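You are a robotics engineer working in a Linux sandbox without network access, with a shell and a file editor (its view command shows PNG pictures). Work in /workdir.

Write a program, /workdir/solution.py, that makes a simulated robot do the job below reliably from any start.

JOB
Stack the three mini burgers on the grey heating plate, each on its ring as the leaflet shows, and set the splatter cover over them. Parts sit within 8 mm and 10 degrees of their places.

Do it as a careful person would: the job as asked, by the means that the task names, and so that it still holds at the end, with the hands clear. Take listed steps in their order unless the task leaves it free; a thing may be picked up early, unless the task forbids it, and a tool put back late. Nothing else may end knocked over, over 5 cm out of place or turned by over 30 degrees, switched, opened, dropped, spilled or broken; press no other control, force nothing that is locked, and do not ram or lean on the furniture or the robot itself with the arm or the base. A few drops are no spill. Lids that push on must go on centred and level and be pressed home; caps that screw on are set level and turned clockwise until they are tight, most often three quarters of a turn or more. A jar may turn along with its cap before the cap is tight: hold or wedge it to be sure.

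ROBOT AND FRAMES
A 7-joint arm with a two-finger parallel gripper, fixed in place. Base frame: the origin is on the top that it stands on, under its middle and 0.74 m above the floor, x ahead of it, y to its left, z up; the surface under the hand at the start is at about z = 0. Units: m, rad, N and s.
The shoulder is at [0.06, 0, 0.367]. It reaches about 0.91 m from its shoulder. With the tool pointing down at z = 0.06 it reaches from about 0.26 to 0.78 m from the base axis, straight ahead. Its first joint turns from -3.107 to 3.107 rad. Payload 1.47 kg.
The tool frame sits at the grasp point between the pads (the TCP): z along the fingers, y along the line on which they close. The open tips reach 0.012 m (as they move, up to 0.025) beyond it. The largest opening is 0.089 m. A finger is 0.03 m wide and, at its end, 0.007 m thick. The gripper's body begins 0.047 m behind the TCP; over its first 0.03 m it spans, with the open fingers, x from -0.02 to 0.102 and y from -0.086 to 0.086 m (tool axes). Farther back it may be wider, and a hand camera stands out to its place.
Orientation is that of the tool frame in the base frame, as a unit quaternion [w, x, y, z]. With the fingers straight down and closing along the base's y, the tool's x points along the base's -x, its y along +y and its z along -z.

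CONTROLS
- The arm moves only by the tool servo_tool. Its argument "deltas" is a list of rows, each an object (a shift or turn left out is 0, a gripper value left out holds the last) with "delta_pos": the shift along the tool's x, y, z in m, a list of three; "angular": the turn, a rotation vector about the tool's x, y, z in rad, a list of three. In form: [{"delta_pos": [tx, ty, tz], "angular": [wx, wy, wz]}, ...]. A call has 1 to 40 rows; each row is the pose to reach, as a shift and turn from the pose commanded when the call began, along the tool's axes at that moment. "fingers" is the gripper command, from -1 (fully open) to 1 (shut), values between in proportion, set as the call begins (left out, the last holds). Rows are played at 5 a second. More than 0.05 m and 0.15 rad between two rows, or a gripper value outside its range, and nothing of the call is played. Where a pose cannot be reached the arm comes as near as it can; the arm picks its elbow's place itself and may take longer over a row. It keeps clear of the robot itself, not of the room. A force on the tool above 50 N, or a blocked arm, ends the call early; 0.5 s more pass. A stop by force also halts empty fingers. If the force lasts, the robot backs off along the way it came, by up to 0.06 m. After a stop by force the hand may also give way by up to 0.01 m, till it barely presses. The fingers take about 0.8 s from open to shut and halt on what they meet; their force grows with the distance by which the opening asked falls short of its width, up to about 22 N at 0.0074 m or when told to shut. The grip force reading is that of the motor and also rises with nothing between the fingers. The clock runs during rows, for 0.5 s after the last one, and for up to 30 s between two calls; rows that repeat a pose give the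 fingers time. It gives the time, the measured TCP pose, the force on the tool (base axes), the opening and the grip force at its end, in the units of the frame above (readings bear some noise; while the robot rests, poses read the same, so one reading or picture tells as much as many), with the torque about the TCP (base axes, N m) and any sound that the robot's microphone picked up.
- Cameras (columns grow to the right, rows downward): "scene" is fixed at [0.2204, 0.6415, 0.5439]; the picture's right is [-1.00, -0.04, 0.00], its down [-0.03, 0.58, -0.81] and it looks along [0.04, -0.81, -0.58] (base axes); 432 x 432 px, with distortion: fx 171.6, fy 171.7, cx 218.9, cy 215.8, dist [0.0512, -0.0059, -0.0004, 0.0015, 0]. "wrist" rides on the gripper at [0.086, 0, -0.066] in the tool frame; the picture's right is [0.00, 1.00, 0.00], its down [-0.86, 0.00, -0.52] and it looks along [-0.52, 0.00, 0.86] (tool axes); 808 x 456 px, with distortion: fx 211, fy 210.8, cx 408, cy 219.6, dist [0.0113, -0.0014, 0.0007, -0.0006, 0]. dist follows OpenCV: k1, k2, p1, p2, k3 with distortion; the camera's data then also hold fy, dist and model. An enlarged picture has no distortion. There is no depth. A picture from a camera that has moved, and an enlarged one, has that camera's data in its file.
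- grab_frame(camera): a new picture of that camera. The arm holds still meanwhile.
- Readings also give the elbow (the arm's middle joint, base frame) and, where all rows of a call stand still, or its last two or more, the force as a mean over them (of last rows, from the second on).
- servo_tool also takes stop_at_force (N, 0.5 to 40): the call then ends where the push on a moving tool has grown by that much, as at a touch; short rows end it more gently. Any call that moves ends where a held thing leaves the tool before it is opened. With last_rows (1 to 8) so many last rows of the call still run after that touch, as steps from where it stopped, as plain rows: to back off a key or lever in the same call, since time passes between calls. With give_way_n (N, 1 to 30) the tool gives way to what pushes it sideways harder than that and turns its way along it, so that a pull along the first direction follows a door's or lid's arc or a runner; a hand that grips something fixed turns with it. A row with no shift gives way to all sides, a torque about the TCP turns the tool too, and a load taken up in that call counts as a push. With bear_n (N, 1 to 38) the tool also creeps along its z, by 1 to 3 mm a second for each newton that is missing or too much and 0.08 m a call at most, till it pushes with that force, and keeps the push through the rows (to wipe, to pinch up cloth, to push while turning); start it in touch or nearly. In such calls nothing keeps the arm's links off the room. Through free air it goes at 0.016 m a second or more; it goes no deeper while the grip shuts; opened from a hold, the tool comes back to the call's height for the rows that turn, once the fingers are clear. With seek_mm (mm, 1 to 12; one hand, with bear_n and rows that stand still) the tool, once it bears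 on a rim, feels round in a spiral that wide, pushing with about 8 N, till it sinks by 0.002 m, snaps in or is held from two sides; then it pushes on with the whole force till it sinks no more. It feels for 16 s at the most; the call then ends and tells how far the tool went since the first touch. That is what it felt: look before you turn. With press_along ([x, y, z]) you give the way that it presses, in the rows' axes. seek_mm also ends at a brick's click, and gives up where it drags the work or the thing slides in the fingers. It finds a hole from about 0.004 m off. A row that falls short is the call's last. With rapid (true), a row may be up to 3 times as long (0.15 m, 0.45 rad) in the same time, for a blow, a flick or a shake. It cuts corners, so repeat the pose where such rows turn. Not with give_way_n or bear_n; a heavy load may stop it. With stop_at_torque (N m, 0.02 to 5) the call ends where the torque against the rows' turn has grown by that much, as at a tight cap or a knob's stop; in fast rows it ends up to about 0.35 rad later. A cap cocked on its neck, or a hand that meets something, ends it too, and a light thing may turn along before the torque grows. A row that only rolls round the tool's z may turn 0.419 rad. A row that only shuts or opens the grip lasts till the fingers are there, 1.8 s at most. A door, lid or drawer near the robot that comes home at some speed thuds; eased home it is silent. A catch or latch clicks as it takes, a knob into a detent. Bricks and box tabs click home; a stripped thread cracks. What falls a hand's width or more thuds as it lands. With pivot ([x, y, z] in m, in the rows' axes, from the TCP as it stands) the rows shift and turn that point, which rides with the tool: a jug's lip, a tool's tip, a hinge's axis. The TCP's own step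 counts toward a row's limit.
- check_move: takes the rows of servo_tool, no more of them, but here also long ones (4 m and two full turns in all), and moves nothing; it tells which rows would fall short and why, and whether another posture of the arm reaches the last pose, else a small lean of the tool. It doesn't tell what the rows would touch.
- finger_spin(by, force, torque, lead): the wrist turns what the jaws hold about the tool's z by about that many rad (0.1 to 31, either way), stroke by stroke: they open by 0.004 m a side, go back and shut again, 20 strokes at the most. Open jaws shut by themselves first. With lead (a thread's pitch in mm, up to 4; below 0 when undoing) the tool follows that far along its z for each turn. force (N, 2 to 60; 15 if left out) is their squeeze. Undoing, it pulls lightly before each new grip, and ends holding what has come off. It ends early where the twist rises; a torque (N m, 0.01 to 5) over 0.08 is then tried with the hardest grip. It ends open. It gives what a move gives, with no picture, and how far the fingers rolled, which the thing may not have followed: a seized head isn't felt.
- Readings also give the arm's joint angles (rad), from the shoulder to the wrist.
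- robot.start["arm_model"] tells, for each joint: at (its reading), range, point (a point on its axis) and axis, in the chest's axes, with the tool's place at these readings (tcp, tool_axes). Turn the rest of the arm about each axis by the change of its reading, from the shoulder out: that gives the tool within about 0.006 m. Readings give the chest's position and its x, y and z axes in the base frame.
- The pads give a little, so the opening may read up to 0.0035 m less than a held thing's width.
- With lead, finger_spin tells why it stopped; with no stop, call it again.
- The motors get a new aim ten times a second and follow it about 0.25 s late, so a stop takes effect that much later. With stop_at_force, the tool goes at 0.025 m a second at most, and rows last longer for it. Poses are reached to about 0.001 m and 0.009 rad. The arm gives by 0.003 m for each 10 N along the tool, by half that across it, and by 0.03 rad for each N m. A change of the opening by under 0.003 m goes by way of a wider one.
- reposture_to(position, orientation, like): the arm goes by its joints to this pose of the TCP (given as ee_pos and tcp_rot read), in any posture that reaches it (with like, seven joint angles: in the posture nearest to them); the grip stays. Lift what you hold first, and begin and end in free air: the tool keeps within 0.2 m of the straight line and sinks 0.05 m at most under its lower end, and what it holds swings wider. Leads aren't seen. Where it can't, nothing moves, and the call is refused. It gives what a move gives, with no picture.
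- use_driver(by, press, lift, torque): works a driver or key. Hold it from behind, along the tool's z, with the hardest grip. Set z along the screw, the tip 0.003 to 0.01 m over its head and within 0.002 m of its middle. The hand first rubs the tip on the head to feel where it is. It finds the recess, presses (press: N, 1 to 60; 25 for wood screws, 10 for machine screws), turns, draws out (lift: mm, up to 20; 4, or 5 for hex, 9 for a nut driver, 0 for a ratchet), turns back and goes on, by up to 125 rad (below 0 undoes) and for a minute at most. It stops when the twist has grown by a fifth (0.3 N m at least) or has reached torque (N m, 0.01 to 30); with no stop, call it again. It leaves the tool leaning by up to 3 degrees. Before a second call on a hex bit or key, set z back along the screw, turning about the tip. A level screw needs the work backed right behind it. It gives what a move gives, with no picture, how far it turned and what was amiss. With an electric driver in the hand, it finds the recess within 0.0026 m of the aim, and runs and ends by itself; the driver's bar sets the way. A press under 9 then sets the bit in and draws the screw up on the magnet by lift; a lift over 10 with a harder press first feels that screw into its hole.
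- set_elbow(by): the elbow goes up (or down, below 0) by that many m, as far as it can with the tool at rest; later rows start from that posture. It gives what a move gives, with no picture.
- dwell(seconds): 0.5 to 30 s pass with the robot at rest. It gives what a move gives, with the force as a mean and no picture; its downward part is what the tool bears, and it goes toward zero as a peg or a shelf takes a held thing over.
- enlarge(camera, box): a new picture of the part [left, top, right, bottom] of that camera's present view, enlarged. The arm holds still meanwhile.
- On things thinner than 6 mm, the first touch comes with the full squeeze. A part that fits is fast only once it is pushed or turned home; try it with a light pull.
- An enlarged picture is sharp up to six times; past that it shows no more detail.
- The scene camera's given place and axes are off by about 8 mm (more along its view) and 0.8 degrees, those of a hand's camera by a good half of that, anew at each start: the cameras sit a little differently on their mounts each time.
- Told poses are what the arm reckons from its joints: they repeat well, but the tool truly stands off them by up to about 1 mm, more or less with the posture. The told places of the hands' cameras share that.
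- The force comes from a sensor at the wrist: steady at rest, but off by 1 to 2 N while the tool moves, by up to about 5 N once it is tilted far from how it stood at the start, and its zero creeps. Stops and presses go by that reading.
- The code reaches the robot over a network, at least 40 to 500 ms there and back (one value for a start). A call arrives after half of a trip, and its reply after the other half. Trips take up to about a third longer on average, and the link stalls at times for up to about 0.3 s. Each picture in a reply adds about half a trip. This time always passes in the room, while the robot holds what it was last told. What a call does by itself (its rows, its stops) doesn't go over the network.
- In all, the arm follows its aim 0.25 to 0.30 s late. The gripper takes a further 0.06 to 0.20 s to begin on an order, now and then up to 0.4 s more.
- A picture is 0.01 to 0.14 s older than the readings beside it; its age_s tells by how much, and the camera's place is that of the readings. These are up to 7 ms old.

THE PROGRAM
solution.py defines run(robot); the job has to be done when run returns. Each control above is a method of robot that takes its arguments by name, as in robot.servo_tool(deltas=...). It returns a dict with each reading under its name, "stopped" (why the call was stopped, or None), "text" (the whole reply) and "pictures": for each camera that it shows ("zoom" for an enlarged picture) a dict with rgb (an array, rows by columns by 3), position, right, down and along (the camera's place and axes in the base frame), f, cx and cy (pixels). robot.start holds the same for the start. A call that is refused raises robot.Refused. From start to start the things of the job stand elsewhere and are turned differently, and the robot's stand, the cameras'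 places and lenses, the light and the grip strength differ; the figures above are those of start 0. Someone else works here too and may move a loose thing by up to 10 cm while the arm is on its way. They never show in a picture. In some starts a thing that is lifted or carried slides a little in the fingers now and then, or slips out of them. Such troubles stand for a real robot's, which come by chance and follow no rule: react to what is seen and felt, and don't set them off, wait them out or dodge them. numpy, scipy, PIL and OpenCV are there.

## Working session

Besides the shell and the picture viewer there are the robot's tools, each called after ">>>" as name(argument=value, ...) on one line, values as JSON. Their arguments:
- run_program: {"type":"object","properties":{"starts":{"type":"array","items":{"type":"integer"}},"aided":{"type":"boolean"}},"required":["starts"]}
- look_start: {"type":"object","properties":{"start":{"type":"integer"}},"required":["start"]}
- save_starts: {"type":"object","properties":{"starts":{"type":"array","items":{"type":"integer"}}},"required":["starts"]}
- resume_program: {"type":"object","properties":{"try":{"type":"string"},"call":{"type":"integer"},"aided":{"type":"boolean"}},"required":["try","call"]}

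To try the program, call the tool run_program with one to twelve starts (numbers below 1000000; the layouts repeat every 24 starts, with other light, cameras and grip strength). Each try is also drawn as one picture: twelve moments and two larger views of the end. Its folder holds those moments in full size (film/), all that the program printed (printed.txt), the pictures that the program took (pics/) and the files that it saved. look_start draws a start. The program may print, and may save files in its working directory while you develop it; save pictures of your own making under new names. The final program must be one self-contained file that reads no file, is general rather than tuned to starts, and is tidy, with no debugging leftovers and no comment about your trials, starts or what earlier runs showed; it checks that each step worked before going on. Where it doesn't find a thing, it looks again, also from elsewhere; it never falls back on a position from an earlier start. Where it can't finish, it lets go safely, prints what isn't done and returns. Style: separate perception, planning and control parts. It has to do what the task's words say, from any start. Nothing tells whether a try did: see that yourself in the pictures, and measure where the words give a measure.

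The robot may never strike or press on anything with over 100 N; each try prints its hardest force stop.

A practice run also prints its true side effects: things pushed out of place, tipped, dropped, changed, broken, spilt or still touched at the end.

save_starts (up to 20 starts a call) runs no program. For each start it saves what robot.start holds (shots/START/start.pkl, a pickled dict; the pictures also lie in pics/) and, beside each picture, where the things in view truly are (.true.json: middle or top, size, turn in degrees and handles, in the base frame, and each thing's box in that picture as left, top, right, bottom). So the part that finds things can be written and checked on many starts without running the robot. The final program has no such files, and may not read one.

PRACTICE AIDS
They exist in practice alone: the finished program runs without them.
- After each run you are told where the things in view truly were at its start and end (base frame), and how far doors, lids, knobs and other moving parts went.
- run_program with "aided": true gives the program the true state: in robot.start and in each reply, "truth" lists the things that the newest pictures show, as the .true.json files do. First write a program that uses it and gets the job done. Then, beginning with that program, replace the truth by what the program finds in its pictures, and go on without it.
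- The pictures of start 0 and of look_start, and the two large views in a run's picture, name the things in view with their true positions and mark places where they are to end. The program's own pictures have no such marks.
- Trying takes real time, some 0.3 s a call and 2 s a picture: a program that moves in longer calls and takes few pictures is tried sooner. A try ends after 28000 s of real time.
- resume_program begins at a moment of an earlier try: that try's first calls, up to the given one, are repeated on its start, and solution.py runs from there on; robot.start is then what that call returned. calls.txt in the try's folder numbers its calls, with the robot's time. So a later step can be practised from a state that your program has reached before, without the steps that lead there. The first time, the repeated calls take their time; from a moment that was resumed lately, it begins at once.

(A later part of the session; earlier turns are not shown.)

```bash
cd /workdir && ls && wc -l src/*.py
```

```text
dev
pics
runs
shots
solution.py
src
start0
  124 src/a_head.py
  157 src/b_job.py
  135 src/c_view.py
  211 src/d_fit.py
  123 src/e_search.py
  260 src/f_scene.py
  338 src/g_plan.py
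   88 src/h_control.py
  436 src/i_steps.py
 1872 total
```

```bash
cd /workdir && cat src/h_control.py src/i_steps.py
```

```text
# =============================================================================
# Control
# =============================================================================

TOUCH_FORCE = 3.5
GRIP_RATE = 2100.0      # N for each m by which the opening asked falls short


class Arm:
    """The robot's controls in terms of poses, with its latest readings."""

    def __init__(self, robot):
        self.robot, self.reading = robot, robot.start
        self.camera = Camera()
        self.asked = WIDEST_OPENING

    @property
    def tool(self):
        w, x, y, z = self.reading["tcp_rot"]
        return make_pose(self.reading["ee_pos"], Rotation.from_quat([x, y, z, w]).as_rotvec())

    @property
    def joints(self):
        return np.array(self.reading["joint angles"])

    @property
    def opening(self):
        return self.reading["width"]

    def call(self, control, **arguments):
        try:
            reply = getattr(self.robot, control)(**arguments)
        except self.robot.Refused as refusal:
            raise Trouble(f"{control} was refused: {refusal}") from None
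        if "ee_pos" in reply:
            self.reading = reply
        return reply

    def look(self):
        picture = self.call("grab_frame", camera="wrist")["pictures"]["wrist"]
        return View(self.camera, picture, self.tool, self.opening)

    def is_at(self, pose, tolerance=0.003):
        shift, turn = difference(self.tool, pose)
        return shift < tolerance and turn < 10 * tolerance

    def follow(self, goal, parts, **extras):
        """Moves the tool along a straight line, in rows that end at these parts of the way."""
        change = inverse(self.tool) @ goal
        rows = [{"delta_pos": (change[:3, 3] * part).tolist(),
                 "angular": (turn_of(change) * part).tolist()} for part in parts]
        self.call("servo_tool", deltas=rows, **extras)

    def slide(self, goal):
        """Moves the tool straight through free air. Tells whether it got there."""
        shift, turn = difference(self.tool, goal)
        count = int(min(39, max(shift / 0.025, turn / 0.1))) + 1
        self.follow(goal, np.arange(1, count + 1) / count)
        return self.is_at(goal)

    def feel_to(self, goal):
        """Moves the tool straight, ever more slowly, till a touch. Tells how far it stayed short."""
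        way = max(difference(self.tool, goal)[0], 0.001)
        left = np.r_[np.arange(0.0, 0.004, 0.001), 0.004, 0.006, np.arange(0.009, 0.12, 0.004)]
        self.follow(goal, 1 - left[left < way][::-1] / way, stop_at_force=TOUCH_FORCE)
        short = difference(self.tool, goal)[0]
        return short if self.reading["stopped"] or short > 0.002 else 0.0

    def swing(self, tool, joints):
        """Moves by the joints to a pose. Tells whether the arm took the order."""
        x, y, z, w = Rotation.from_matrix(tool[:3, :3]).as_quat().tolist()
        try:
            self.call("reposture_to", position=tool[:3, 3].tolist(), orientation=[w, x, y, z],
                      like=joints.tolist())
        except Trouble:
            return False
        return True

    def set_fingers(self, opening, settle=0):
        self.asked = opening
        command = float(np.clip(1 - 2 * opening / WIDEST_OPENING, -1, 1))
        self.call("servo_tool", deltas=[{}] * (1 + settle), fingers=command)

    def holds(self):
        """Whether something keeps the fingers from the opening that they were asked for."""
        return self.reading["grip_force"] + GRIP_RATE * (self.opening - self.asked) > 4.0


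# =============================================================================
# The job's steps
# =============================================================================

SURVEY_BEARINGS = np.array([-1.4, -0.7, 0.0, 0.7, 1.4])
SEATING_OFFSETS = ((0, 0, 0, 0), (0, 0.0025, 0, 0), (0, -0.0025, 0, 0), (0.0025, 0, 0, 0),
                   (-0.0025, 0, 0, 0), (0, 0, 0, 0.018), (0, 0, 0, -0.018))
MOST_MOVES, MOST_TROUBLES_IN_A_ROW = 60, 7


class Job:
    """Surveys the table, builds the burgers layer by layer and covers them."""

    def __init__(self, robot):
        self.arm, self.scene = Arm(robot), Scene()
        self.planner = Planner(Kinematics(robot.start), self.scene)
        self.load = None
        self.settings = Counter()       # how often a part was set on each (ring, layer)
        self.doubted = None             # the last place that seemed to have moved
        self.covered = False

    # ---- Moving about ----

    def go(self, goal):
        """Brings the hand to a pose through free air."""
        arm, planner = self.arm, self.planner
        for attempt in range(5):
            posture = planner.kinematics.solve(goal, arm.joints)
            near = difference(arm.tool, goal)[0] < 0.16 and posture is not None \
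                and is_like(posture, arm.joints)
            if near and attempt != 1 and planner.line_is_clear(arm.tool, goal, arm.opening, self.load):
                arrived = arm.slide(goal)
            else:
                route = next(planner.routes(arm.joints, goal, arm.opening, self.load), None)
                if route is None:
                    break
                arrived = self.travel(route)
            self.check_load()
            if arrived:
                return
        planner.shunned.append(goal)
        raise Trouble("the hand does not get where it should")

    def travel(self, route):
        """Moves the joints straight from posture to posture. Tells whether the hand got there.

        Where the arm refuses that, or has strayed into a posture from which it is not safe,
        the tool slides along the way that was planned.
        """
        arm, planner, chain = self.arm, self.planner, self.planner.kinematics.chain
        postures = [arm.joints]
        for goal in route:
            stages = int(abs(goal[0] - postures[-1][0])) + 1
            postures += list(np.linspace(postures[-1], goal, stages + 1)[1:])
        for start, goal in zip(postures, postures[1:]):
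            tool = chain(goal)[0]
            least = planner.least_room(arm.tool, tool, arm.opening, self.load)
            if not (planner.sweep_is_clear(arm.joints, goal, arm.opening, self.load, least)
                    and arm.swing(tool, goal)):
                way = np.linspace(start, goal, int(np.abs(goal - start).max() / 0.3) + 2)[1:]
                if not all(arm.slide(chain(joints)[0]) for joints in way):
                    return False
            self.check_load()
            if not arm.is_at(tool, 0.008):
                return False
        return True

    def look_from(self, poses):
        """Views from those of the poses that the hand can get to."""
        views = []
        for pose in poses:
            if self.planner.room(pose, self.arm.opening, self.load) < 0.02 \
                    or self.planner.strain(pose) == np.inf:
                continue
            try:
                self.go(pose)
            except Trouble as trouble:
                print(f"A viewpoint is left out: {trouble}.")
                continue
            views.append(self.arm.look())
        return views

    def look_round(self, radius, z, lean, twist=0.0):
        """Views from a row of bearings, beginning at the nearer end."""
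        bearings = SURVEY_BEARINGS[::-1] if bearing_of(self.arm.tool) > 0 else SURVEY_BEARINGS
        return self.look_from(hand_out(bearing, radius, z, lean) @ level_pose(0, 0, 0, twist)
                              for bearing in bearings)

    def look_at_plate(self, count=4):
        """Views of the plate from different sides and heights."""
        poses = []
        for along, z, twist, lean in ((0.0, 0.23, 0.0, 0.3), (0.06, 0.17, 1.6, 0.0),
                                      (0.0, 0.16, 0.0, 0.0), (-0.06, 0.17, -1.6, 0.0))[:count]:
            spot = self.scene.plate.pose @ make_pose((along, 0, 0))
            radius = max(np.linalg.norm(spot[:2, 3] - SHOULDER), 0.26 + 0.25 * lean)
            poses.append(hand_out(bearing_of(spot), radius, z, lean) @ level_pose(0, 0, 0, twist))
        return self.look_from(poses)

    # ---- Finding things ----

    def survey(self):
        """Finds all things anew. The first time, it also calibrates the camera."""
        arm, scene = self.arm, self.scene
        first = not arm.camera.calibrated
        arm.set_fingers(WIDEST_OPENING)
        if first:
            self.go(hand_out(bearing_of(arm.tool), 0.44, 0.39, 0.45))
        views = self.look_round(0.44, 0.39, 0.45)
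        if len(views) < 2:
            raise Trouble("the table cannot be surveyed")
        if first:
            arm.camera.balance(views)
            scene.plate = Thing(PLATE, sight_plate(scene, views))
            read_furniture(scene, views)
            read_cover(scene, views)
        views += self.measure_plate(views, calibrate=first)
        arm.camera.calibrated = True
        read_furniture(scene, views)
        read_cover(scene, views)
        complete = read_parts(scene, views)
        while self.drop_disturbed(views):
            complete = read_parts(scene, views)
        for radius, z, lean, twist in ((0.28, 0.24, 0.0, 1.5), (0.58, 0.36, 0.5, 0.0)):
            if not complete:
                views += self.look_round(radius, z, lean, twist)
                complete = read_parts(scene, views)

    def measure_plate(self, wide_views, calibrate=False):
        """Measures the plate's pose, given views from afar. Returns the close views it took."""
        scene = self.scene
        if not calibrate:
            rough = sight_plate(scene, wide_views)
            turn = wrap(yaw_of(rough) - yaw_of(scene.plate.pose), np.pi)
            scene.move_plate(level_pose(*rough[:3, 3], yaw_of(scene.plate.pose) + turn))
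        views = self.look_at_plate()
        if len(views) < 2:
            raise Trouble("the plate cannot be seen from near")
        fit = fit_plate(views + wide_views, scene.plate.pose, calibrate)
        if fit.support < FOUND:
            raise Trouble("the plate's outline does not fit")
        scene.move_plate(read_dots(views, fit.pose) if calibrate else fit.pose)
        return views

    def drop_disturbed(self, views):
        """Takes the top parts that are no longer in their places off the burgers' lists."""
        scene, disturbed = self.scene, False
        if scene.plate.heights(scene.cover.pose[None, :3, 3])[0]:
            return False
        for stack in filter(None, scene.stacks):
            top = Thing(stack[-1].kind, stack[-1].pose)
            if any(ground_distance(top.pose, part.pose) < 0.055 for part in scene.loose):
                continue
            nearest = best_views(scene, views, top, 2)
            if refit(scene, top, nearest, but=stack[-1]):
                moved = ground_distance(top.pose, stack[-1].pose) > 0.005
            else:
                moved = all(is_gone(scene, top, view) for view in nearest)
            if moved:
                stack.pop()
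                disturbed = True
        return disturbed

    def check_place(self, view, goal):
        """Raises a Trouble if a view shows that the plate or the burger under a goal has moved.

        A place that a survey has confirmed since it was doubted is not doubted again.
        """
        confirmed = self.doubted is not None and difference(self.doubted, goal)[0] < 0.002
        if not confirmed and has_moved(self.scene, goal, view, self.load):
            self.doubted = goal
            raise Trouble("the plate or a burger is not where it was")

    def find(self, thing, views):
        """Corrects a part's or the cover's pose from close views. Tells whether it is there."""
        if thing.kind is not COVER:
            return refit(self.scene, thing, views)
        pose = locate_cover(self.scene, views, thing.pose)
        if pose is not None:
            thing.pose = pose
        return pose is not None

    # ---- Handling a thing ----

    def plan_grip(self, thing, goal, near=None):
        grip = self.planner.grip(thing, goal, near)
        if grip is None:
            raise Trouble(f"there is no way to grip the {thing.kind.name}")
        return grip

    def approach(self, thing, goal):
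        """Brings the open hand just above a thing, looking twice on the way. Returns the grip."""
        arm, opening = self.arm, thing.kind.width + SPARE_OPENING
        for _ in range(3):
            grip = self.plan_grip(thing, goal)
            self.go(self.planner.viewpoint(grip, arm.opening))
            far = arm.look()
            follow_parts(self.scene, far)
            if not self.find(thing, [far]):
                break
            if ground_distance(thing.pose, arm.tool) > 0.13:
                continue
            grip = self.plan_grip(thing, goal, grip)
            arm.set_fingers(opening)
            self.go(backed(grip, ABOVE))
            close, before = arm.look(), thing.pose
            if not self.find(thing, [close]):
                self.planner.shunned.append(grip)
                follow_parts(self.scene, close)
            elif ground_distance(thing.pose, before) < 0.006 and self.find(thing, [far, close]):
                return self.plan_grip(thing, goal, grip)
        raise Trouble(f"the {thing.kind.name} is not where it was")

    def pick(self, thing, grip):
        """Grips a thing, lifts it and checks that it came along."""
        arm, kind = self.arm, thing.kind
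        self.go(backed(grip, ABOVE))
        short = arm.feel_to(grip)
        if short > 0.004:
            self.planner.shunned.append(grip)
            arm.slide(backed(grip, HOVER))
            raise Trouble(f"a finger met something at the {kind.name}")
        if short:
            arm.slide(backed(arm.tool, 0.002))
        arm.set_fingers(kind.width - kind.squeeze, settle=2)
        in_hand = inverse(arm.tool) @ thing.pose
        in_hand[1, 3] = 0.0
        self.load = Load(thing, in_hand)
        try:
            self.check_load()
            self.carry(backed(grip, HOVER))
        except Lost:
            self.planner.shunned.append(grip)
            raise

    def check_load(self):
        """Raises a Trouble if the fingers have lost their load."""
        if self.load is not None and not self.arm.holds():
            name = self.load.thing.kind.name
            self.let_go()
            raise Lost(f"the {name} is not in the hand")

    def carry(self, goal):
        """Takes the load a short, straight way."""
        for _ in range(3):
            arrived = self.arm.slide(goal)
            self.check_load()
            if arrived:
                return
        raise Trouble("the hand does not get where it should")

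    def look_at_load(self):
        """Looks how the load sits in the hand, and returns the view."""
        self.check_load()
        view = self.arm.look()
        self.load.pose = locate_held(view, self.load.thing.kind, self.load.pose)
        return view

    def let_go(self):
        """Opens the hand and notes its load as lying under it."""
        arm, thing = self.arm, self.load.thing
        pose = arm.tool @ self.load.pose
        arm.set_fingers(thing.kind.width + SPARE_OPENING)
        foot = COVER.outline[COVER.outline[:, 2] == 0] if thing.kind is COVER else np.zeros((1, 3))
        height = np.median(self.scene.ground(transform(pose, foot), but=thing))
        thing.pose, self.load = level_pose(*pose[:2, 3], height, yaw_of(pose)), None

    def plan_set_down(self, goal, near=None):
        tool = self.planner.set_down(self.load, goal, near)[1]
        if tool is None:
            raise Trouble(f"there is no way to set the {self.load.thing.kind.name} down")
        return tool

    def put(self, goal):
        """Carries the load to a goal, sets it down gently and returns a view from above."""
        arm, thing = self.arm, self.load.thing
        tool = self.plan_set_down(goal)
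        height = COVER_HOVER if thing.kind is COVER else HOVER
        self.go(raised(tool, height))
        view = self.look_at_load()
        self.check_place(view, goal)
        tool = self.plan_set_down(goal, tool)
        if thing.kind is COVER:
            self.carry(raised(tool, height))
        self.lower(tool)
        self.let_go()
        arm.slide(raised(arm.tool, HOVER))
        return arm.look()

    def lower(self, tool):
        """Lowers the load till it rests. A cover that meets the plate's rim is tried a little aside."""
        cover = self.load.thing.kind is COVER
        place = tool @ self.load.pose
        tries = [(offset, 0.004) for offset in SEATING_OFFSETS if cover] + [((0, 0, 0, 0), 0.012)]
        for offset, allowed in tries:
            aim = place @ level_pose(*offset) @ inverse(self.load.pose)
            self.carry(raised(aim, 0.018))
            if self.arm.feel_to(raised(aim, 0.0003)) < allowed:
                return
            self.carry(raised(aim, 0.018))
        self.planner.shunned.append(tool)
        self.carry(raised(tool, COVER_HOVER if cover else HOVER))
        raise Trouble(f"the {self.load.thing.kind.name} met something on its way down")

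    def transfer(self, thing, goal):
        """Moves a thing to a goal and looks where it came to lie."""
        grip = self.approach(thing, goal)
        if self.adopt(thing):
            self.arm.slide(backed(self.arm.tool, 0.02))
            return
        self.pick(thing, grip)
        view = self.put(goal)
        if not self.find(thing, [view]):
            raise Lost(f"the {thing.kind.name} is not where it was set down")
        self.adopt(thing)

    # ---- The burgers and the cover ----

    def open_rings(self):
        """The rings that still lack their part of the leaflet's present step."""
        stacks = self.scene.stacks
        layer = min(map(len, stacks))
        return [ring for ring, stack in enumerate(stacks) if len(stack) == layer < len(RECIPES[ring])]

    def adopt(self, thing):
        """Counts a thing as done if it sits well in a place that waits for it."""
        scene = self.scene
        if thing.kind is COVER:
            seat = raised(scene.plate.pose, PLATE_FLOOR)
            self.covered = sits_at(thing, seat, 0.004, np.pi)
            return self.covered
        for ring in self.open_rings():
            stack = scene.stacks[ring]
            tolerance = min(0.003 + 0.001 * self.settings[ring, len(stack)], 0.0065)
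            if RECIPES[ring][len(stack)] is thing.kind \
                    and sits_at(thing, scene.next_place(ring), tolerance, np.pi / 2):
                scene.loose.remove(thing)
                stack.append(thing)
                return True
        return False

    def next_move(self):
        """The next part to move and its goal. What lies astray on the plate goes first."""
        scene, planner = self.scene, self.planner
        strays = [part for part in scene.loose if scene.lies_on_plate(part)]
        moves = [(part, ring) for ring in self.open_rings() for part in strays or scene.loose
                 if part.kind is RECIPES[ring][len(scene.stacks[ring])]
                 and all(other is part or ground_distance(other.pose, scene.next_place(ring)) > 0.062
                         for other in strays)]
        moves.sort(key=lambda move: ground_distance(move[0].pose, scene.next_place(move[1])))
        for part, ring in moves:
            if planner.grip(part, scene.next_place(ring)) is not None:
                self.settings[ring, len(scene.stacks[ring])] += 1
                return part, scene.next_place(ring)
        wanted = [part for part, _ in moves]
        in_the_way = [other for part in wanted for other in scene.loose
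                      if ground_distance(part.pose, other.pose) < 0.14 and other not in wanted]
        for part in strays + wanted + in_the_way:
            for place in planner.parking_places(part):
                if planner.grip(part, place) is not None:
                    return part, place
        raise Trouble("no part for the next step can be found or gripped")

    def step(self):
        """Does the next move of the job."""
        if self.open_rings():
            self.transfer(*self.next_move())
        elif self.drop_disturbed(self.look_at_plate(1)):
            raise Trouble("a burger has been disturbed")
        else:
            self.transfer(self.scene.cover, raised(self.scene.plate.pose, PLATE_FLOOR))

    def unload(self):
        """Sets down whatever the hand still holds, where it does no harm."""
        if self.load is None:
            return
        thing = self.load.thing
        for place in [thing.pose] + self.planner.parking_places(thing):
            try:
                if self.load is not None:
                    self.put(place)
            except Trouble as trouble:
                print(f"Setting down failed: {trouble}.")
        if self.load is not None:
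            self.arm.feel_to(raised(self.arm.tool, -0.1))
            self.let_go()

    def withdraw(self):
        """Takes the empty hand well above the table."""
        try:
            self.go(hand_out(bearing_of(self.arm.tool), 0.4, 0.32, 0.2))
        except Trouble:
            self.arm.slide(raised(self.arm.tool, 0.1))

    def work(self):
        """Works till the cover is on, surveying the table anew after a trouble."""
        surveyed, troubles = False, 0
        for _ in range(MOST_MOVES):
            try:
                if not surveyed:
                    self.survey()
                    surveyed = True
                self.step()
                troubles = 0
            except Trouble as trouble:
                print(f"Trouble: {trouble}.")
                troubles += 1
                surveyed = surveyed and isinstance(trouble, Lost)
                self.unload()
            if self.covered or troubles == MOST_TROUBLES_IN_A_ROW:
                break
        self.withdraw()

    def report(self):
        if self.covered:
            print("Done: the three burgers are stacked and covered.")
            return
        for ring, (recipe, stack) in enumerate(zip(RECIPES, self.scene.stacks), 1):
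            if len(stack) < len(recipe):
                print(f"Not done: burger {ring} lacks", ", ".join(k.name for k in recipe[len(stack):]))
        print("Not done: the cover is not in its place.")


def sits_at(thing, place, tolerance, period):
    """Whether a thing lies level at a place, and turned to it if it is not round."""
    turn = wrap(yaw_of(thing.pose) - yaw_of(place), period)
    return (ground_distance(thing.pose, place) < tolerance and tilt_of(thing.pose) < 0.08
            and abs(thing.pose[2, 3] - place[2, 3]) < 0.003
            and (abs(turn) < 0.09 or not (thing.kind.square or thing.kind is COVER)))


def run(robot):
    job = Job(robot)
    job.work()
    job.report()
```

```bash
cd /workdir && cat src/a_head.py src/b_job.py dev/wrap.py dev/exp_soft.py dev/build.py dev/softstat.py
```

```text
"""Stacks three mini burgers on the heating plate and sets the splatter cover over them.

The file has five parts: the job's data, perception, planning, control and the
job's steps. Poses are 4 x 4 matrices in the base frame. A thing's own frame
has its origin in the middle of its underside and z up. Units: m, rad, N.
"""
import itertools
from collections import Counter
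from dataclasses import dataclass
from functools import cached_property, lru_cache

import cv2
import numpy as np
from scipy.optimize import least_squares
from scipy.spatial.transform import Rotation


class Trouble(Exception):
    """A step did not work."""


class Lost(Trouble):
    """A thing has got away, but should lie near where it was last known."""


# =============================================================================
# Geometry
# =============================================================================

def make_pose(position=(0, 0, 0), turn=(0, 0, 0)):
    """The pose with this position and rotation vector."""
    pose = np.eye(4)
    pose[:3, :3] = cv2.Rodrigues(np.array(turn, float))[0]
    pose[:3, 3] = position
    return pose


def level_pose(x, y, z, yaw=0.0):
    return make_pose((x, y, z), (0, 0, yaw))


def shifted(pose, shift):
    """The pose moved by a shift along the base's axes."""
    return make_pose(shift) @ pose


def inverse(pose):
    result = np.eye(4)
    result[:3, :3] = pose[:3, :3].T
    result[:3, 3] = -pose[:3, :3].T @ pose[:3, 3]
    return result


def transform(pose, points):
    return np.asarray(points, float) @ pose[:3, :3].T + pose[:3, 3]


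def turn_of(rotation):
    return Rotation.from_matrix(rotation[:3, :3]).as_rotvec()


def yaw_of(pose):
    return float(np.arctan2(pose[1, 0], pose[0, 0]))


def tilt_of(pose):
    return float(np.arccos(np.clip(pose[2, 2], -1, 1)))


def wrap(angle, period=2 * np.pi):
    return (angle + period / 2) % period - period / 2


def ground_distance(first, second):
    """The horizontal distance between two poses."""
    return float(np.linalg.norm(first[:2, 3] - second[:2, 3]))


def difference(first, second):
    """The distance and the angle between two poses."""
    change = inverse(first) @ second
    return float(np.linalg.norm(change[:3, 3])), float(np.linalg.norm(turn_of(change)))


def between(first, second, part):
    """The pose that lies this part of the way from one pose to another."""
    change = inverse(first) @ second
    return first @ make_pose(change[:3, 3] * part, turn_of(change) * part)


def circle(radius, z=0.0, count=48):
    angles = np.arange(count) * 2 * np.pi / count
    return np.c_[radius * np.cos(angles), radius * np.sin(angles), np.full(count, z)]


def lathe(*profile):
    """Points on the solid of revolution with this (radius, z) profile."""
    return np.vstack([circle(radius, z) for radius, z in profile])


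def rectangle(length, width, z, step=0.01):
    """Points along the sides of a level rectangle."""
    xs = np.linspace(-length / 2, length / 2, int(length / step) + 2)
    ys = np.linspace(-width / 2, width / 2, int(width / step) + 2)
    return np.vstack([lattice(xs, ys[[0, -1]], [z]), lattice(xs[[0, -1]], ys[1:-1], [z])])


def rounded_rectangle(length, width, corner, z):
    arcs = circle(corner, z, 24)
    return arcs + np.sign(arcs + 1e-9) * (length / 2 - corner, width / 2 - corner, 0)


def plan_distance(points, length, width, corner=0.0):
    """Signed distances of (x, y) points from a rectangle with rounded corners."""
    over = np.abs(points) - (length / 2 - corner, width / 2 - corner)
    return np.linalg.norm(np.maximum(over, 0), axis=-1) + np.minimum(over.max(-1), 0) - corner


def block(length, width, height):
    return np.vstack([rectangle(length, width, 0.0), rectangle(length, width, height)])


def lattice(xs, ys, zs):
    return np.stack(np.meshgrid(xs, ys, zs, indexing="ij"), -1).reshape(-1, 3)


# =============================================================================
# The job's things
# =============================================================================

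@dataclass(frozen=True, eq=False)
class Kind:
    """A sort of thing, as the camera sees it and as the hand meets it."""
    name: str
    width: float
    height: float
    boxes: tuple              # its body: (x, y, z, length, width, height, corner radius) each
    colour: str = None        # what shows inside its outline
    outline: np.ndarray = None
    akin: tuple = ()          # other colours that it takes on, as in a highlight
    berth: float = 0.003      # how far the hand keeps from its sides
    squeeze: float = 0.004    # by how much the opening asked falls short of its width
    square: bool = False

    @cached_property
    def round(self):
        _, _, _, length, _, _, corner = self.boxes[0]
        return length <= 2 * corner

    @cached_property
    def extent(self):
        """The radius of a circle about its origin that holds it, with its berth."""
        return self.berth + max(np.hypot(abs(x) + length / 2, abs(y) + width / 2)
                                for x, y, _, length, width, _, _ in self.boxes)


@dataclass(eq=False)
class Thing:
    kind: Kind
    pose: np.ndarray

    def distance(self, points):
        """Signed distances of points from the body, which its berth makes wider."""
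        local = transform(inverse(self.pose), points)
        result = np.full(local.shape[:-1], np.inf)
        for x, y, z, length, width, height, corner in self.kind.boxes:
            aside = plan_distance(local[..., :2] - (x, y), length, width, corner) - self.kind.berth
            above = np.abs(local[..., 2] - z - height / 2) - height / 2
            outside = np.hypot(np.maximum(aside, 0), np.maximum(above, 0))
            result = np.minimum(result, outside + np.minimum(np.maximum(aside, above), 0))
        return result

    def heights(self, points):
        """The height of its top under each point, 0 where a point lies beside it."""
        local = transform(inverse(self.pose), points)[..., :2]
        return np.max([np.where(plan_distance(local - (x, y), length, width, corner) < 0,
                                self.pose[2, 3] + z + height, 0.0)
                       for x, y, z, length, width, height, corner in self.kind.boxes], axis=0)


def round_part(name, colour, height, *profile, **more):
    radius = max(radius for radius, _ in profile)
    box = (0, 0, 0, 2 * radius, 2 * radius, height, radius)
    return Kind(name, 2 * radius, height, (box,), colour, lathe(*profile), **more)


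# The squeezes come to about 5 N, well short of a dent; buns and tomato give a lot.
# The outline of a bun base is that of its pale cut face.
BASE = round_part("bun base", "crumb", 0.016, (0.0277, 0.016), squeeze=0.011)
TOP = round_part("bun top", "crust", 0.024, (0.027, 0), (0.028, 0.003), (0.0275, 0.008),
                 (0.025, 0.013), (0.021, 0.0175), (0.015, 0.0212), (0.007, 0.0235),
                 akin=("breading", "batter", "wood"), squeeze=0.012)
PATTY = round_part("patty", "beef", 0.012, (0.027, 0), (0.028, 0.006), (0.027, 0.012))
CHICKEN = round_part("chicken fillet", "breading", 0.015,
                     (0.0265, 0), (0.0275, 0.0075), (0.0265, 0.015), akin=("crust",))
ONION = round_part("onion ring", "batter", 0.012, (0.022, 0), (0.0255, 0.002), (0.027, 0.006),
                   (0.0255, 0.010), (0.022, 0.012), squeeze=0.003)
TOMATO = round_part("tomato slice", "tomato", 0.009, (0.0265, 0), (0.0265, 0.009),
                    akin=("red", "beef"), squeeze=0.0095)
CHEDDAR = Kind("cheddar square", 0.05, 0.004, ((0, 0, 0, 0.05, 0.05, 0.004, 0),), "cheese",
               block(0.05, 0.05, 0.004), akin=("batter", "crust", "wood", "crumb"),
               squeeze=0.0037, square=True)

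# The leaflet's burgers from the bottom up, for the rings with one, two and three dots.
RECIPES = ((BASE, PATTY, CHEDDAR, TOMATO, TOP),
           (BASE, PATTY, CHEDDAR, PATTY, TOP),
           (BASE, CHICKEN, ONION, CHEDDAR, TOP))
PARTS = (BASE, TOP, PATTY, CHICKEN, ONION, TOMATO, CHEDDAR)

RING_PLACES = (-0.086, 0.0, 0.086)
RING_RADIUS = 0.030
PLATE_FLOOR = 0.006
DOT_PITCH, DOT_SIDE = 0.0111, 0.056
PLATE = Kind("heating plate", 0.124, 0.013,
             ((0, 0, 0, 0.3, 0.124, PLATE_FLOOR, 0),
              (0, 0.056, 0, 0.3, 0.012, 0.013, 0), (0, -0.056, 0, 0.3, 0.012, 0.013, 0),
              (0.1445, 0, 0, 0.011, 0.124, 0.013, 0), (-0.1445, 0, 0, 0.011, 0.124, 0.013, 0)),
             "grey", block(0.3, 0.124, 0.013), berth=0.002)

KNOB_FOOT = 0.080
TO_KNOB = make_pose((0, 0, KNOB_FOOT))
KNOB = round_part("knob", "red", 0.022, (0.012, 0), (0.012, 0.019), (0.0105, 0.0215),
                  akin=("tomato", "beef"))
COVER = Kind("splatter cover", KNOB.width, KNOB_FOOT + KNOB.height,
             ((0, 0, 0, 0.272, 0.094, KNOB_FOOT, 0.014),
              (0, 0, KNOB_FOOT, KNOB.width, KNOB.width, KNOB.height, KNOB.width / 2)),
             "veiled table",
             np.vstack([rounded_rectangle(0.272, 0.094, 0.014, 0.0),
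                        rounded_rectangle(0.272, 0.094, 0.014, 0.072),
                        rounded_rectangle(0.256, 0.078, 0.006, KNOB_FOOT)]),
             akin=("table", "grey", "white", "wood", "beef", "black"), berth=0.005, squeeze=0.012)

BUN_BOARD = Kind("bun board", 0.19, 0.01, ((0, 0, 0, 0.27, 0.19, 0.01, 0),), "wood",
                 block(0.27, 0.19, 0.01), berth=0.002)
RAIL_PLACE = 0.086
FILLING_BOARD = Kind("filling board", 0.26, 0.01,
                     ((0, 0, 0, 0.27, 0.26, 0.01, 0), (0, RAIL_PLACE, 0.01, 0.26, 0.026, 0.008, 0)),
                     "white", block(0.27, 0.26, 0.01), berth=0.002)

# The leaflet stands like a tent. Its frame lies in the middle of its front foot, y to the back.
LEAFLET = Kind("leaflet", 0.42, 0.265,
               tuple((0, 0.096 + 0.277 * z, z, 0.42, 0.193 - 0.555 * z, 0.034, 0)
                     for z in np.arange(8) * 0.034),
               outline=np.vstack([lattice((-0.215, 0.215), (-0.004, 0.193), [0]),
                                  lattice((-0.215, 0.215), [0.147], [0.27])]), berth=0.008)
PAGE = Kind("leaflet's page", LEAFLET.width, LEAFLET.height, LEAFLET.boxes, "white",
            transform(make_pose((0, 0.0735, 0.1325), (1.0643, 0, 0)), rectangle(0.42, 0.303, 0)),
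            akin=("crumb", "grey", "wood"))

# The robot's stand: its foot, its slab, the mast and the arm's own column, in the base frame.
STAND = Kind("stand", 0.35, 0.1,
             ((0, 0, 0, 0.22, 0.22, 0.07, 0.11), (-0.039, 0.043, 0.069, 0.354, 0.346, 0.033, 0),
              (-0.08, 0.15, 0.1, 0.07, 0.07, 0.9, 0.035), (0.06, 0, 0.1, 0.13, 0.13, 0.32, 0.065)),
             outline=np.vstack([lattice((-0.2, 0.138), (-0.13, 0.216), (0.069, 0.1)), circle(0.11)]))

# The hand: how far the fingertips reach beyond the TCP at each opening.
WIDEST_OPENING = 0.089
TIP_REACH = ((0.0, 0.0245), (0.0215, 0.025), (0.0355, 0.0242), (0.0488, 0.0228), (0.0581, 0.0212),
             (0.0707, 0.0181), (0.0799, 0.0154), (WIDEST_OPENING, 0.0122))
FINGER_WIDTH = 0.03
PALM = -0.047
# The gripper's body, the box on its back and the camera, as slices (z, least x, most x, width).
HAND_SLICES = ((-0.043, -0.022, 0.036, 0.112), (-0.058, -0.025, 0.036, 0.112),
               (-0.075, -0.028, 0.037, 0.112), (-0.10, -0.032, 0.038, 0.108),
               (-0.15, -0.04, 0.04, 0.10),
               (-0.083, -0.062, -0.036, 0.036), (-0.105, -0.062, -0.036, 0.036),
               (-0.128, -0.062, -0.036, 0.036),
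               (-0.061, 0.088, 0.108, 0.046), (-0.078, 0.066, 0.118, 0.046),
               (-0.097, 0.066, 0.12, 0.046))


def tip_reach(opening):
    return float(np.interp(opening, *zip(*TIP_REACH)))


def finger_sections(opening):
    """A finger from tip to root as (z, inner y, outer y) in the tool frame."""
    tip, inner = tip_reach(opening), opening / 2
    return ((tip, inner, inner + 0.007), (tip - 0.012, inner, inner + 0.014),
            (tip - 0.034, inner, inner + 0.019), (PALM, 0.015, inner + 0.04),
            (PALM - 0.02, 0.015, inner + 0.049))


# ---- dev logging ----
import pickle as _pk, time as _tm, traceback as _tb
_LOG=[]; _STATE={'t':0,'truth':None}
_NM={'mini bun base':BASE,'mini bun top':TOP,'mini patty':PATTY,'chicken fillet':CHICKEN,'onion ring':ONION,'tomato slice':TOMATO,'cheddar square':CHEDDAR,'heating plate':PLATE,'splatter cover':COVER}
_f=open('dev.txt','w')
def _say(*a): print('%6.1f'%_STATE['t'],*a,file=_f,flush=True)
_print=print
def print(*a,**k):
    if 'file' not in k: _say('PRINT',*a)
    _print(*a,**k)
class _Proxy:
    def __init__(s,r): s.r=r; s.start=r.start; s.Refused=r.Refused; _LOG.append(('start',{},_strip(r.start)))
    def __getattr__(s,n):
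        def f(**k):
            try: rep=getattr(s.r,n)(**k)
            except s.r.Refused as e: _LOG.append((n,k,str(e))); _say('REFUSED',n,e); raise
            _LOG.append((n,k,_strip(rep))); _STATE['t']=rep.get('time_s',_STATE['t']); _STATE['n']=len(_LOG)-1
            if rep.get('truth'): _STATE['truth']=rep['truth']
            if rep.get('stopped') or rep.get('sound'): _say('#%d STOP'%(len(_LOG)-1),n,rep.get('stopped'),rep.get('sound'),rep.get('wrist_force'))
            return rep
        return f
def _strip(rep):
    d=dict(rep); d['pictures']={k:dict(p,rgb=cv2.imencode('.png',np.asarray(p['rgb']),[16,1])[1]) for k,p in (rep.get('pictures') or {}).items()}; return d
def _err(kind,pose):
    T=[t for t in _STATE['truth'] or [] if _NM.get(t['name']) is kind]
    c=transform(pose,(0,0,kind.height/2)); s='at %s tilt %.0f'%(c.round(4),np.degrees(tilt_of(pose)))
    if T:
        t=min(T,key=lambda t:np.linalg.norm(c-t['centre'])); s+=' ERR %s true tilt %s'%(((c-t['centre'])*1000).round(1),t['tilt'])
        if kind.square or kind in (COVER,PLATE): s+=' yawerr %.1f'%np.degrees(wrap(yaw_of(pose)-np.radians(t['yaw']),np.pi/2))
    return s
_fo=fit_outline
def fit_outline(*a,**k):
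    f=_fo(*a,**k); _STATE.setdefault('fits',[]).append(f); return f
def _sup(pose):
    F=_STATE.pop('fits',[]); m=[f for f in F if pose is not None and np.allclose(f.pose,pose,atol=1e-6)]
    return ('sup %.2f sight %.2f'%(m[-1].support,m[-1].sight)) if m else 'sups %s'%[round(f.support,2) for f in F[-5:]]
def _hook(name,after):
    o=getattr(Job,name)
    def g(self,*a,**k):
        _STATE.pop('fits',None)
        try: r=o(self,*a,**k)
        except Trouble: _say('#%s'%_STATE.get('n'),name,'raised',_sup(None)); raise
        after(self,r,*a,**k); return r
    setattr(Job,name,g)
_hook('find',lambda s,r,t,v: _say('#%d find'%_STATE['n'],t.kind.name,len(v),r,_err(t.kind,t.pose),_sup(t.pose if r else None)))
_hook('look_at_load',lambda s,r: _say('#%d held'%_STATE['n'],(s.load.pose[:3,3]*1000).round(1),'w',s.arm.opening,'g',s.arm.reading['grip_force'],_err(s.load.thing.kind,s.arm.tool@s.load.pose),_sup(s.arm.tool@s.load.pose)))
_hook('next_move',lambda s,r: _say('MOVE',r[0].kind.name,r[0].pose[:3,3].round(3),'->',r[1][:3,3].round(4)))
_hook('approach',lambda s,r,t,g: _say('grip twist %.2f lean %.2f'%(twist_of(r),np.arcsin((inverse(t.pose)@r)[2,0])),'in hand',((inverse(r)@t.pose)[:3,3]*1000).round(1)))
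_og=Arm.set_fingers
def _g(s,o,settle=0):
    _og(s,o,settle)
    if settle: _say('squeeze %.4f'%o,s.opening,s.reading['grip_force'])
Arm.set_fingers=_g
_of=Arm.feel_to
def _ft(s,g):
    r=_of(s,g)
    if r: _say('short %.4f'%r)
    return r
Arm.feel_to=_ft
_hook('let_go',lambda s,r: _say('let go twist %.2f'%twist_of(s.arm.tool),s.arm.joints.round(2),s.arm.reading['wrist_force']))
_hook('adopt',lambda s,r,t: r and _say('adopted',t.kind.name))
_hm=has_moved
def has_moved(scene,goal,view,load):
    _STATE.pop('fits',None); r=_hm(scene,goal,view,load); F=_STATE.pop('fits',[])
    if F:
        b=min([scene.plate]+[s[-1] for s in scene.stacks if s],key=lambda t:difference(t.pose,F[-1].pose)[0])
        _say('place',r,b.kind.name,((F[-1].pose-b.pose)[:2,3]*1000).round(1),'turn %.3f sup %.2f sight %.2f'%(difference(F[-1].pose,b.pose)[1],F[-1].support,F[-1].sight))
    return r
_hook('survey',lambda s,r: _say('SURVEY',len(s.scene.loose),'plate',_err(PLATE,s.scene.plate.pose),'mount',s.arm.camera.mount[:3,3].round(4),turn_of(s.arm.camera.mount).round(4)))
def _dump(s,r):
    _STATE['ns']=_STATE.get('ns',0)+1
    _pk.dump([(t.kind.name,t.pose) for t in s.scene.things()]+[('table',s.scene.table)],open('scene%d.pkl'%_STATE['ns'],'wb'))
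_hook('survey',_dump)
_run=run
def run(robot):
    try: _run(_Proxy(robot))
    except Exception: _say(_tb.format_exc()); raise
    finally: _say('cpu',_tm.process_time()); _pk.dump(_LOG,open('replay.pkl','wb'))

def _work(self):
    a=self.arm; self.survey(); sc=self.scene
    seed=int(abs(a.camera.mount[0,3])*1e7)
    soft=[p for k in (TOMATO,TOP,BASE) for p in sc.loose if p.kind is k]
    def fingers(o,rows):
        a.asked=o; a.call('servo_tool',deltas=rows,fingers=float(1-2*o/WIDEST_OPENING))
        return '%.1f/%.1f%s'%(a.opening*1e3,a.reading['grip_force'],'L' if a.reading['stopped'] else '')
    for n,t in enumerate(soft):
        S=(seed+n)%4; k=t.kind
        try: g=self.approach(t,None); self.go(backed(g,ABOVE)); a.feel_to(g)
        except Trouble as e: _say(e); continue
        deep=k.width-k.squeeze; light=k.width-(0.0066 if k is TOMATO else 0.0072)
        asks=[[deep],np.linspace(k.width,deep,4)[1:],[light],np.linspace(k.width,light,3)[1:]][S]
        for rep in range(12):
            out=[]
            for ask in asks: out.append(fingers(ask,[{}]*(3 if ask==asks[-1] else 1)))
            for z in (.012,.0125,0):
                a.slide(backed(g,z)); out.append('%.1f/%.1f%s'%(a.opening*1e3,a.reading['grip_force'],'L' if a.reading['stopped'] else ''))
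                if z==.012: a.call('dwell',seconds=1); out.append('%.1f/%.1f'%(a.opening*1e3,a.reading['grip_force']))
            fingers(k.width+.016,[{}])
            _say('SQ',S,k.name.replace(' ','_'),n,rep,'ask %.1f'%(asks[-1]*1e3),' '.join(out))
            if any('L' in o for o in out): break
        a.slide(backed(g,HOVER)); a.look()
Job.work=_work; Job.report=lambda s: None
import glob,sys
s=''.join(open(f).read() for f in sorted(glob.glob('/workdir/src/*.py')))
if 'final' not in sys.argv: s+=open('/workdir/dev/wrap.py').read()
for a in sys.argv[1:]:
    if a!='final': s+=open('/workdir/dev/%s.py'%a).read()
open('/workdir/solution.py','w').write(s); compile(s,'solution.py','exec'); print(len(s.splitlines()),'lines')
import glob,re,sys,collections
rows=collections.defaultdict(list)
for d in sorted(sum((glob.glob('/workdir/runs/%s*'%a) for a in sys.argv[1:]),[])):
    for l in open(d+'/dev.txt'):
        w=l.split()
        if len(w)>2 and w[1]=='SQ': rows[(w[2],w[3],d.split('start')[1],w[4])].append(w[8:])
for k,v in sorted(rows.items()):
    odd=[r for r in v if any('L' in x for x in r) or any(float(x.split('/')[1].rstrip('L'))>7.5 for x in r) or any(float(x.split('/')[1].rstrip('L'))<1 for x in r[-5:])]
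    print(*k,'n',len(v),'odd',len(odd),'|',' '.join((odd or v)[0]))
```

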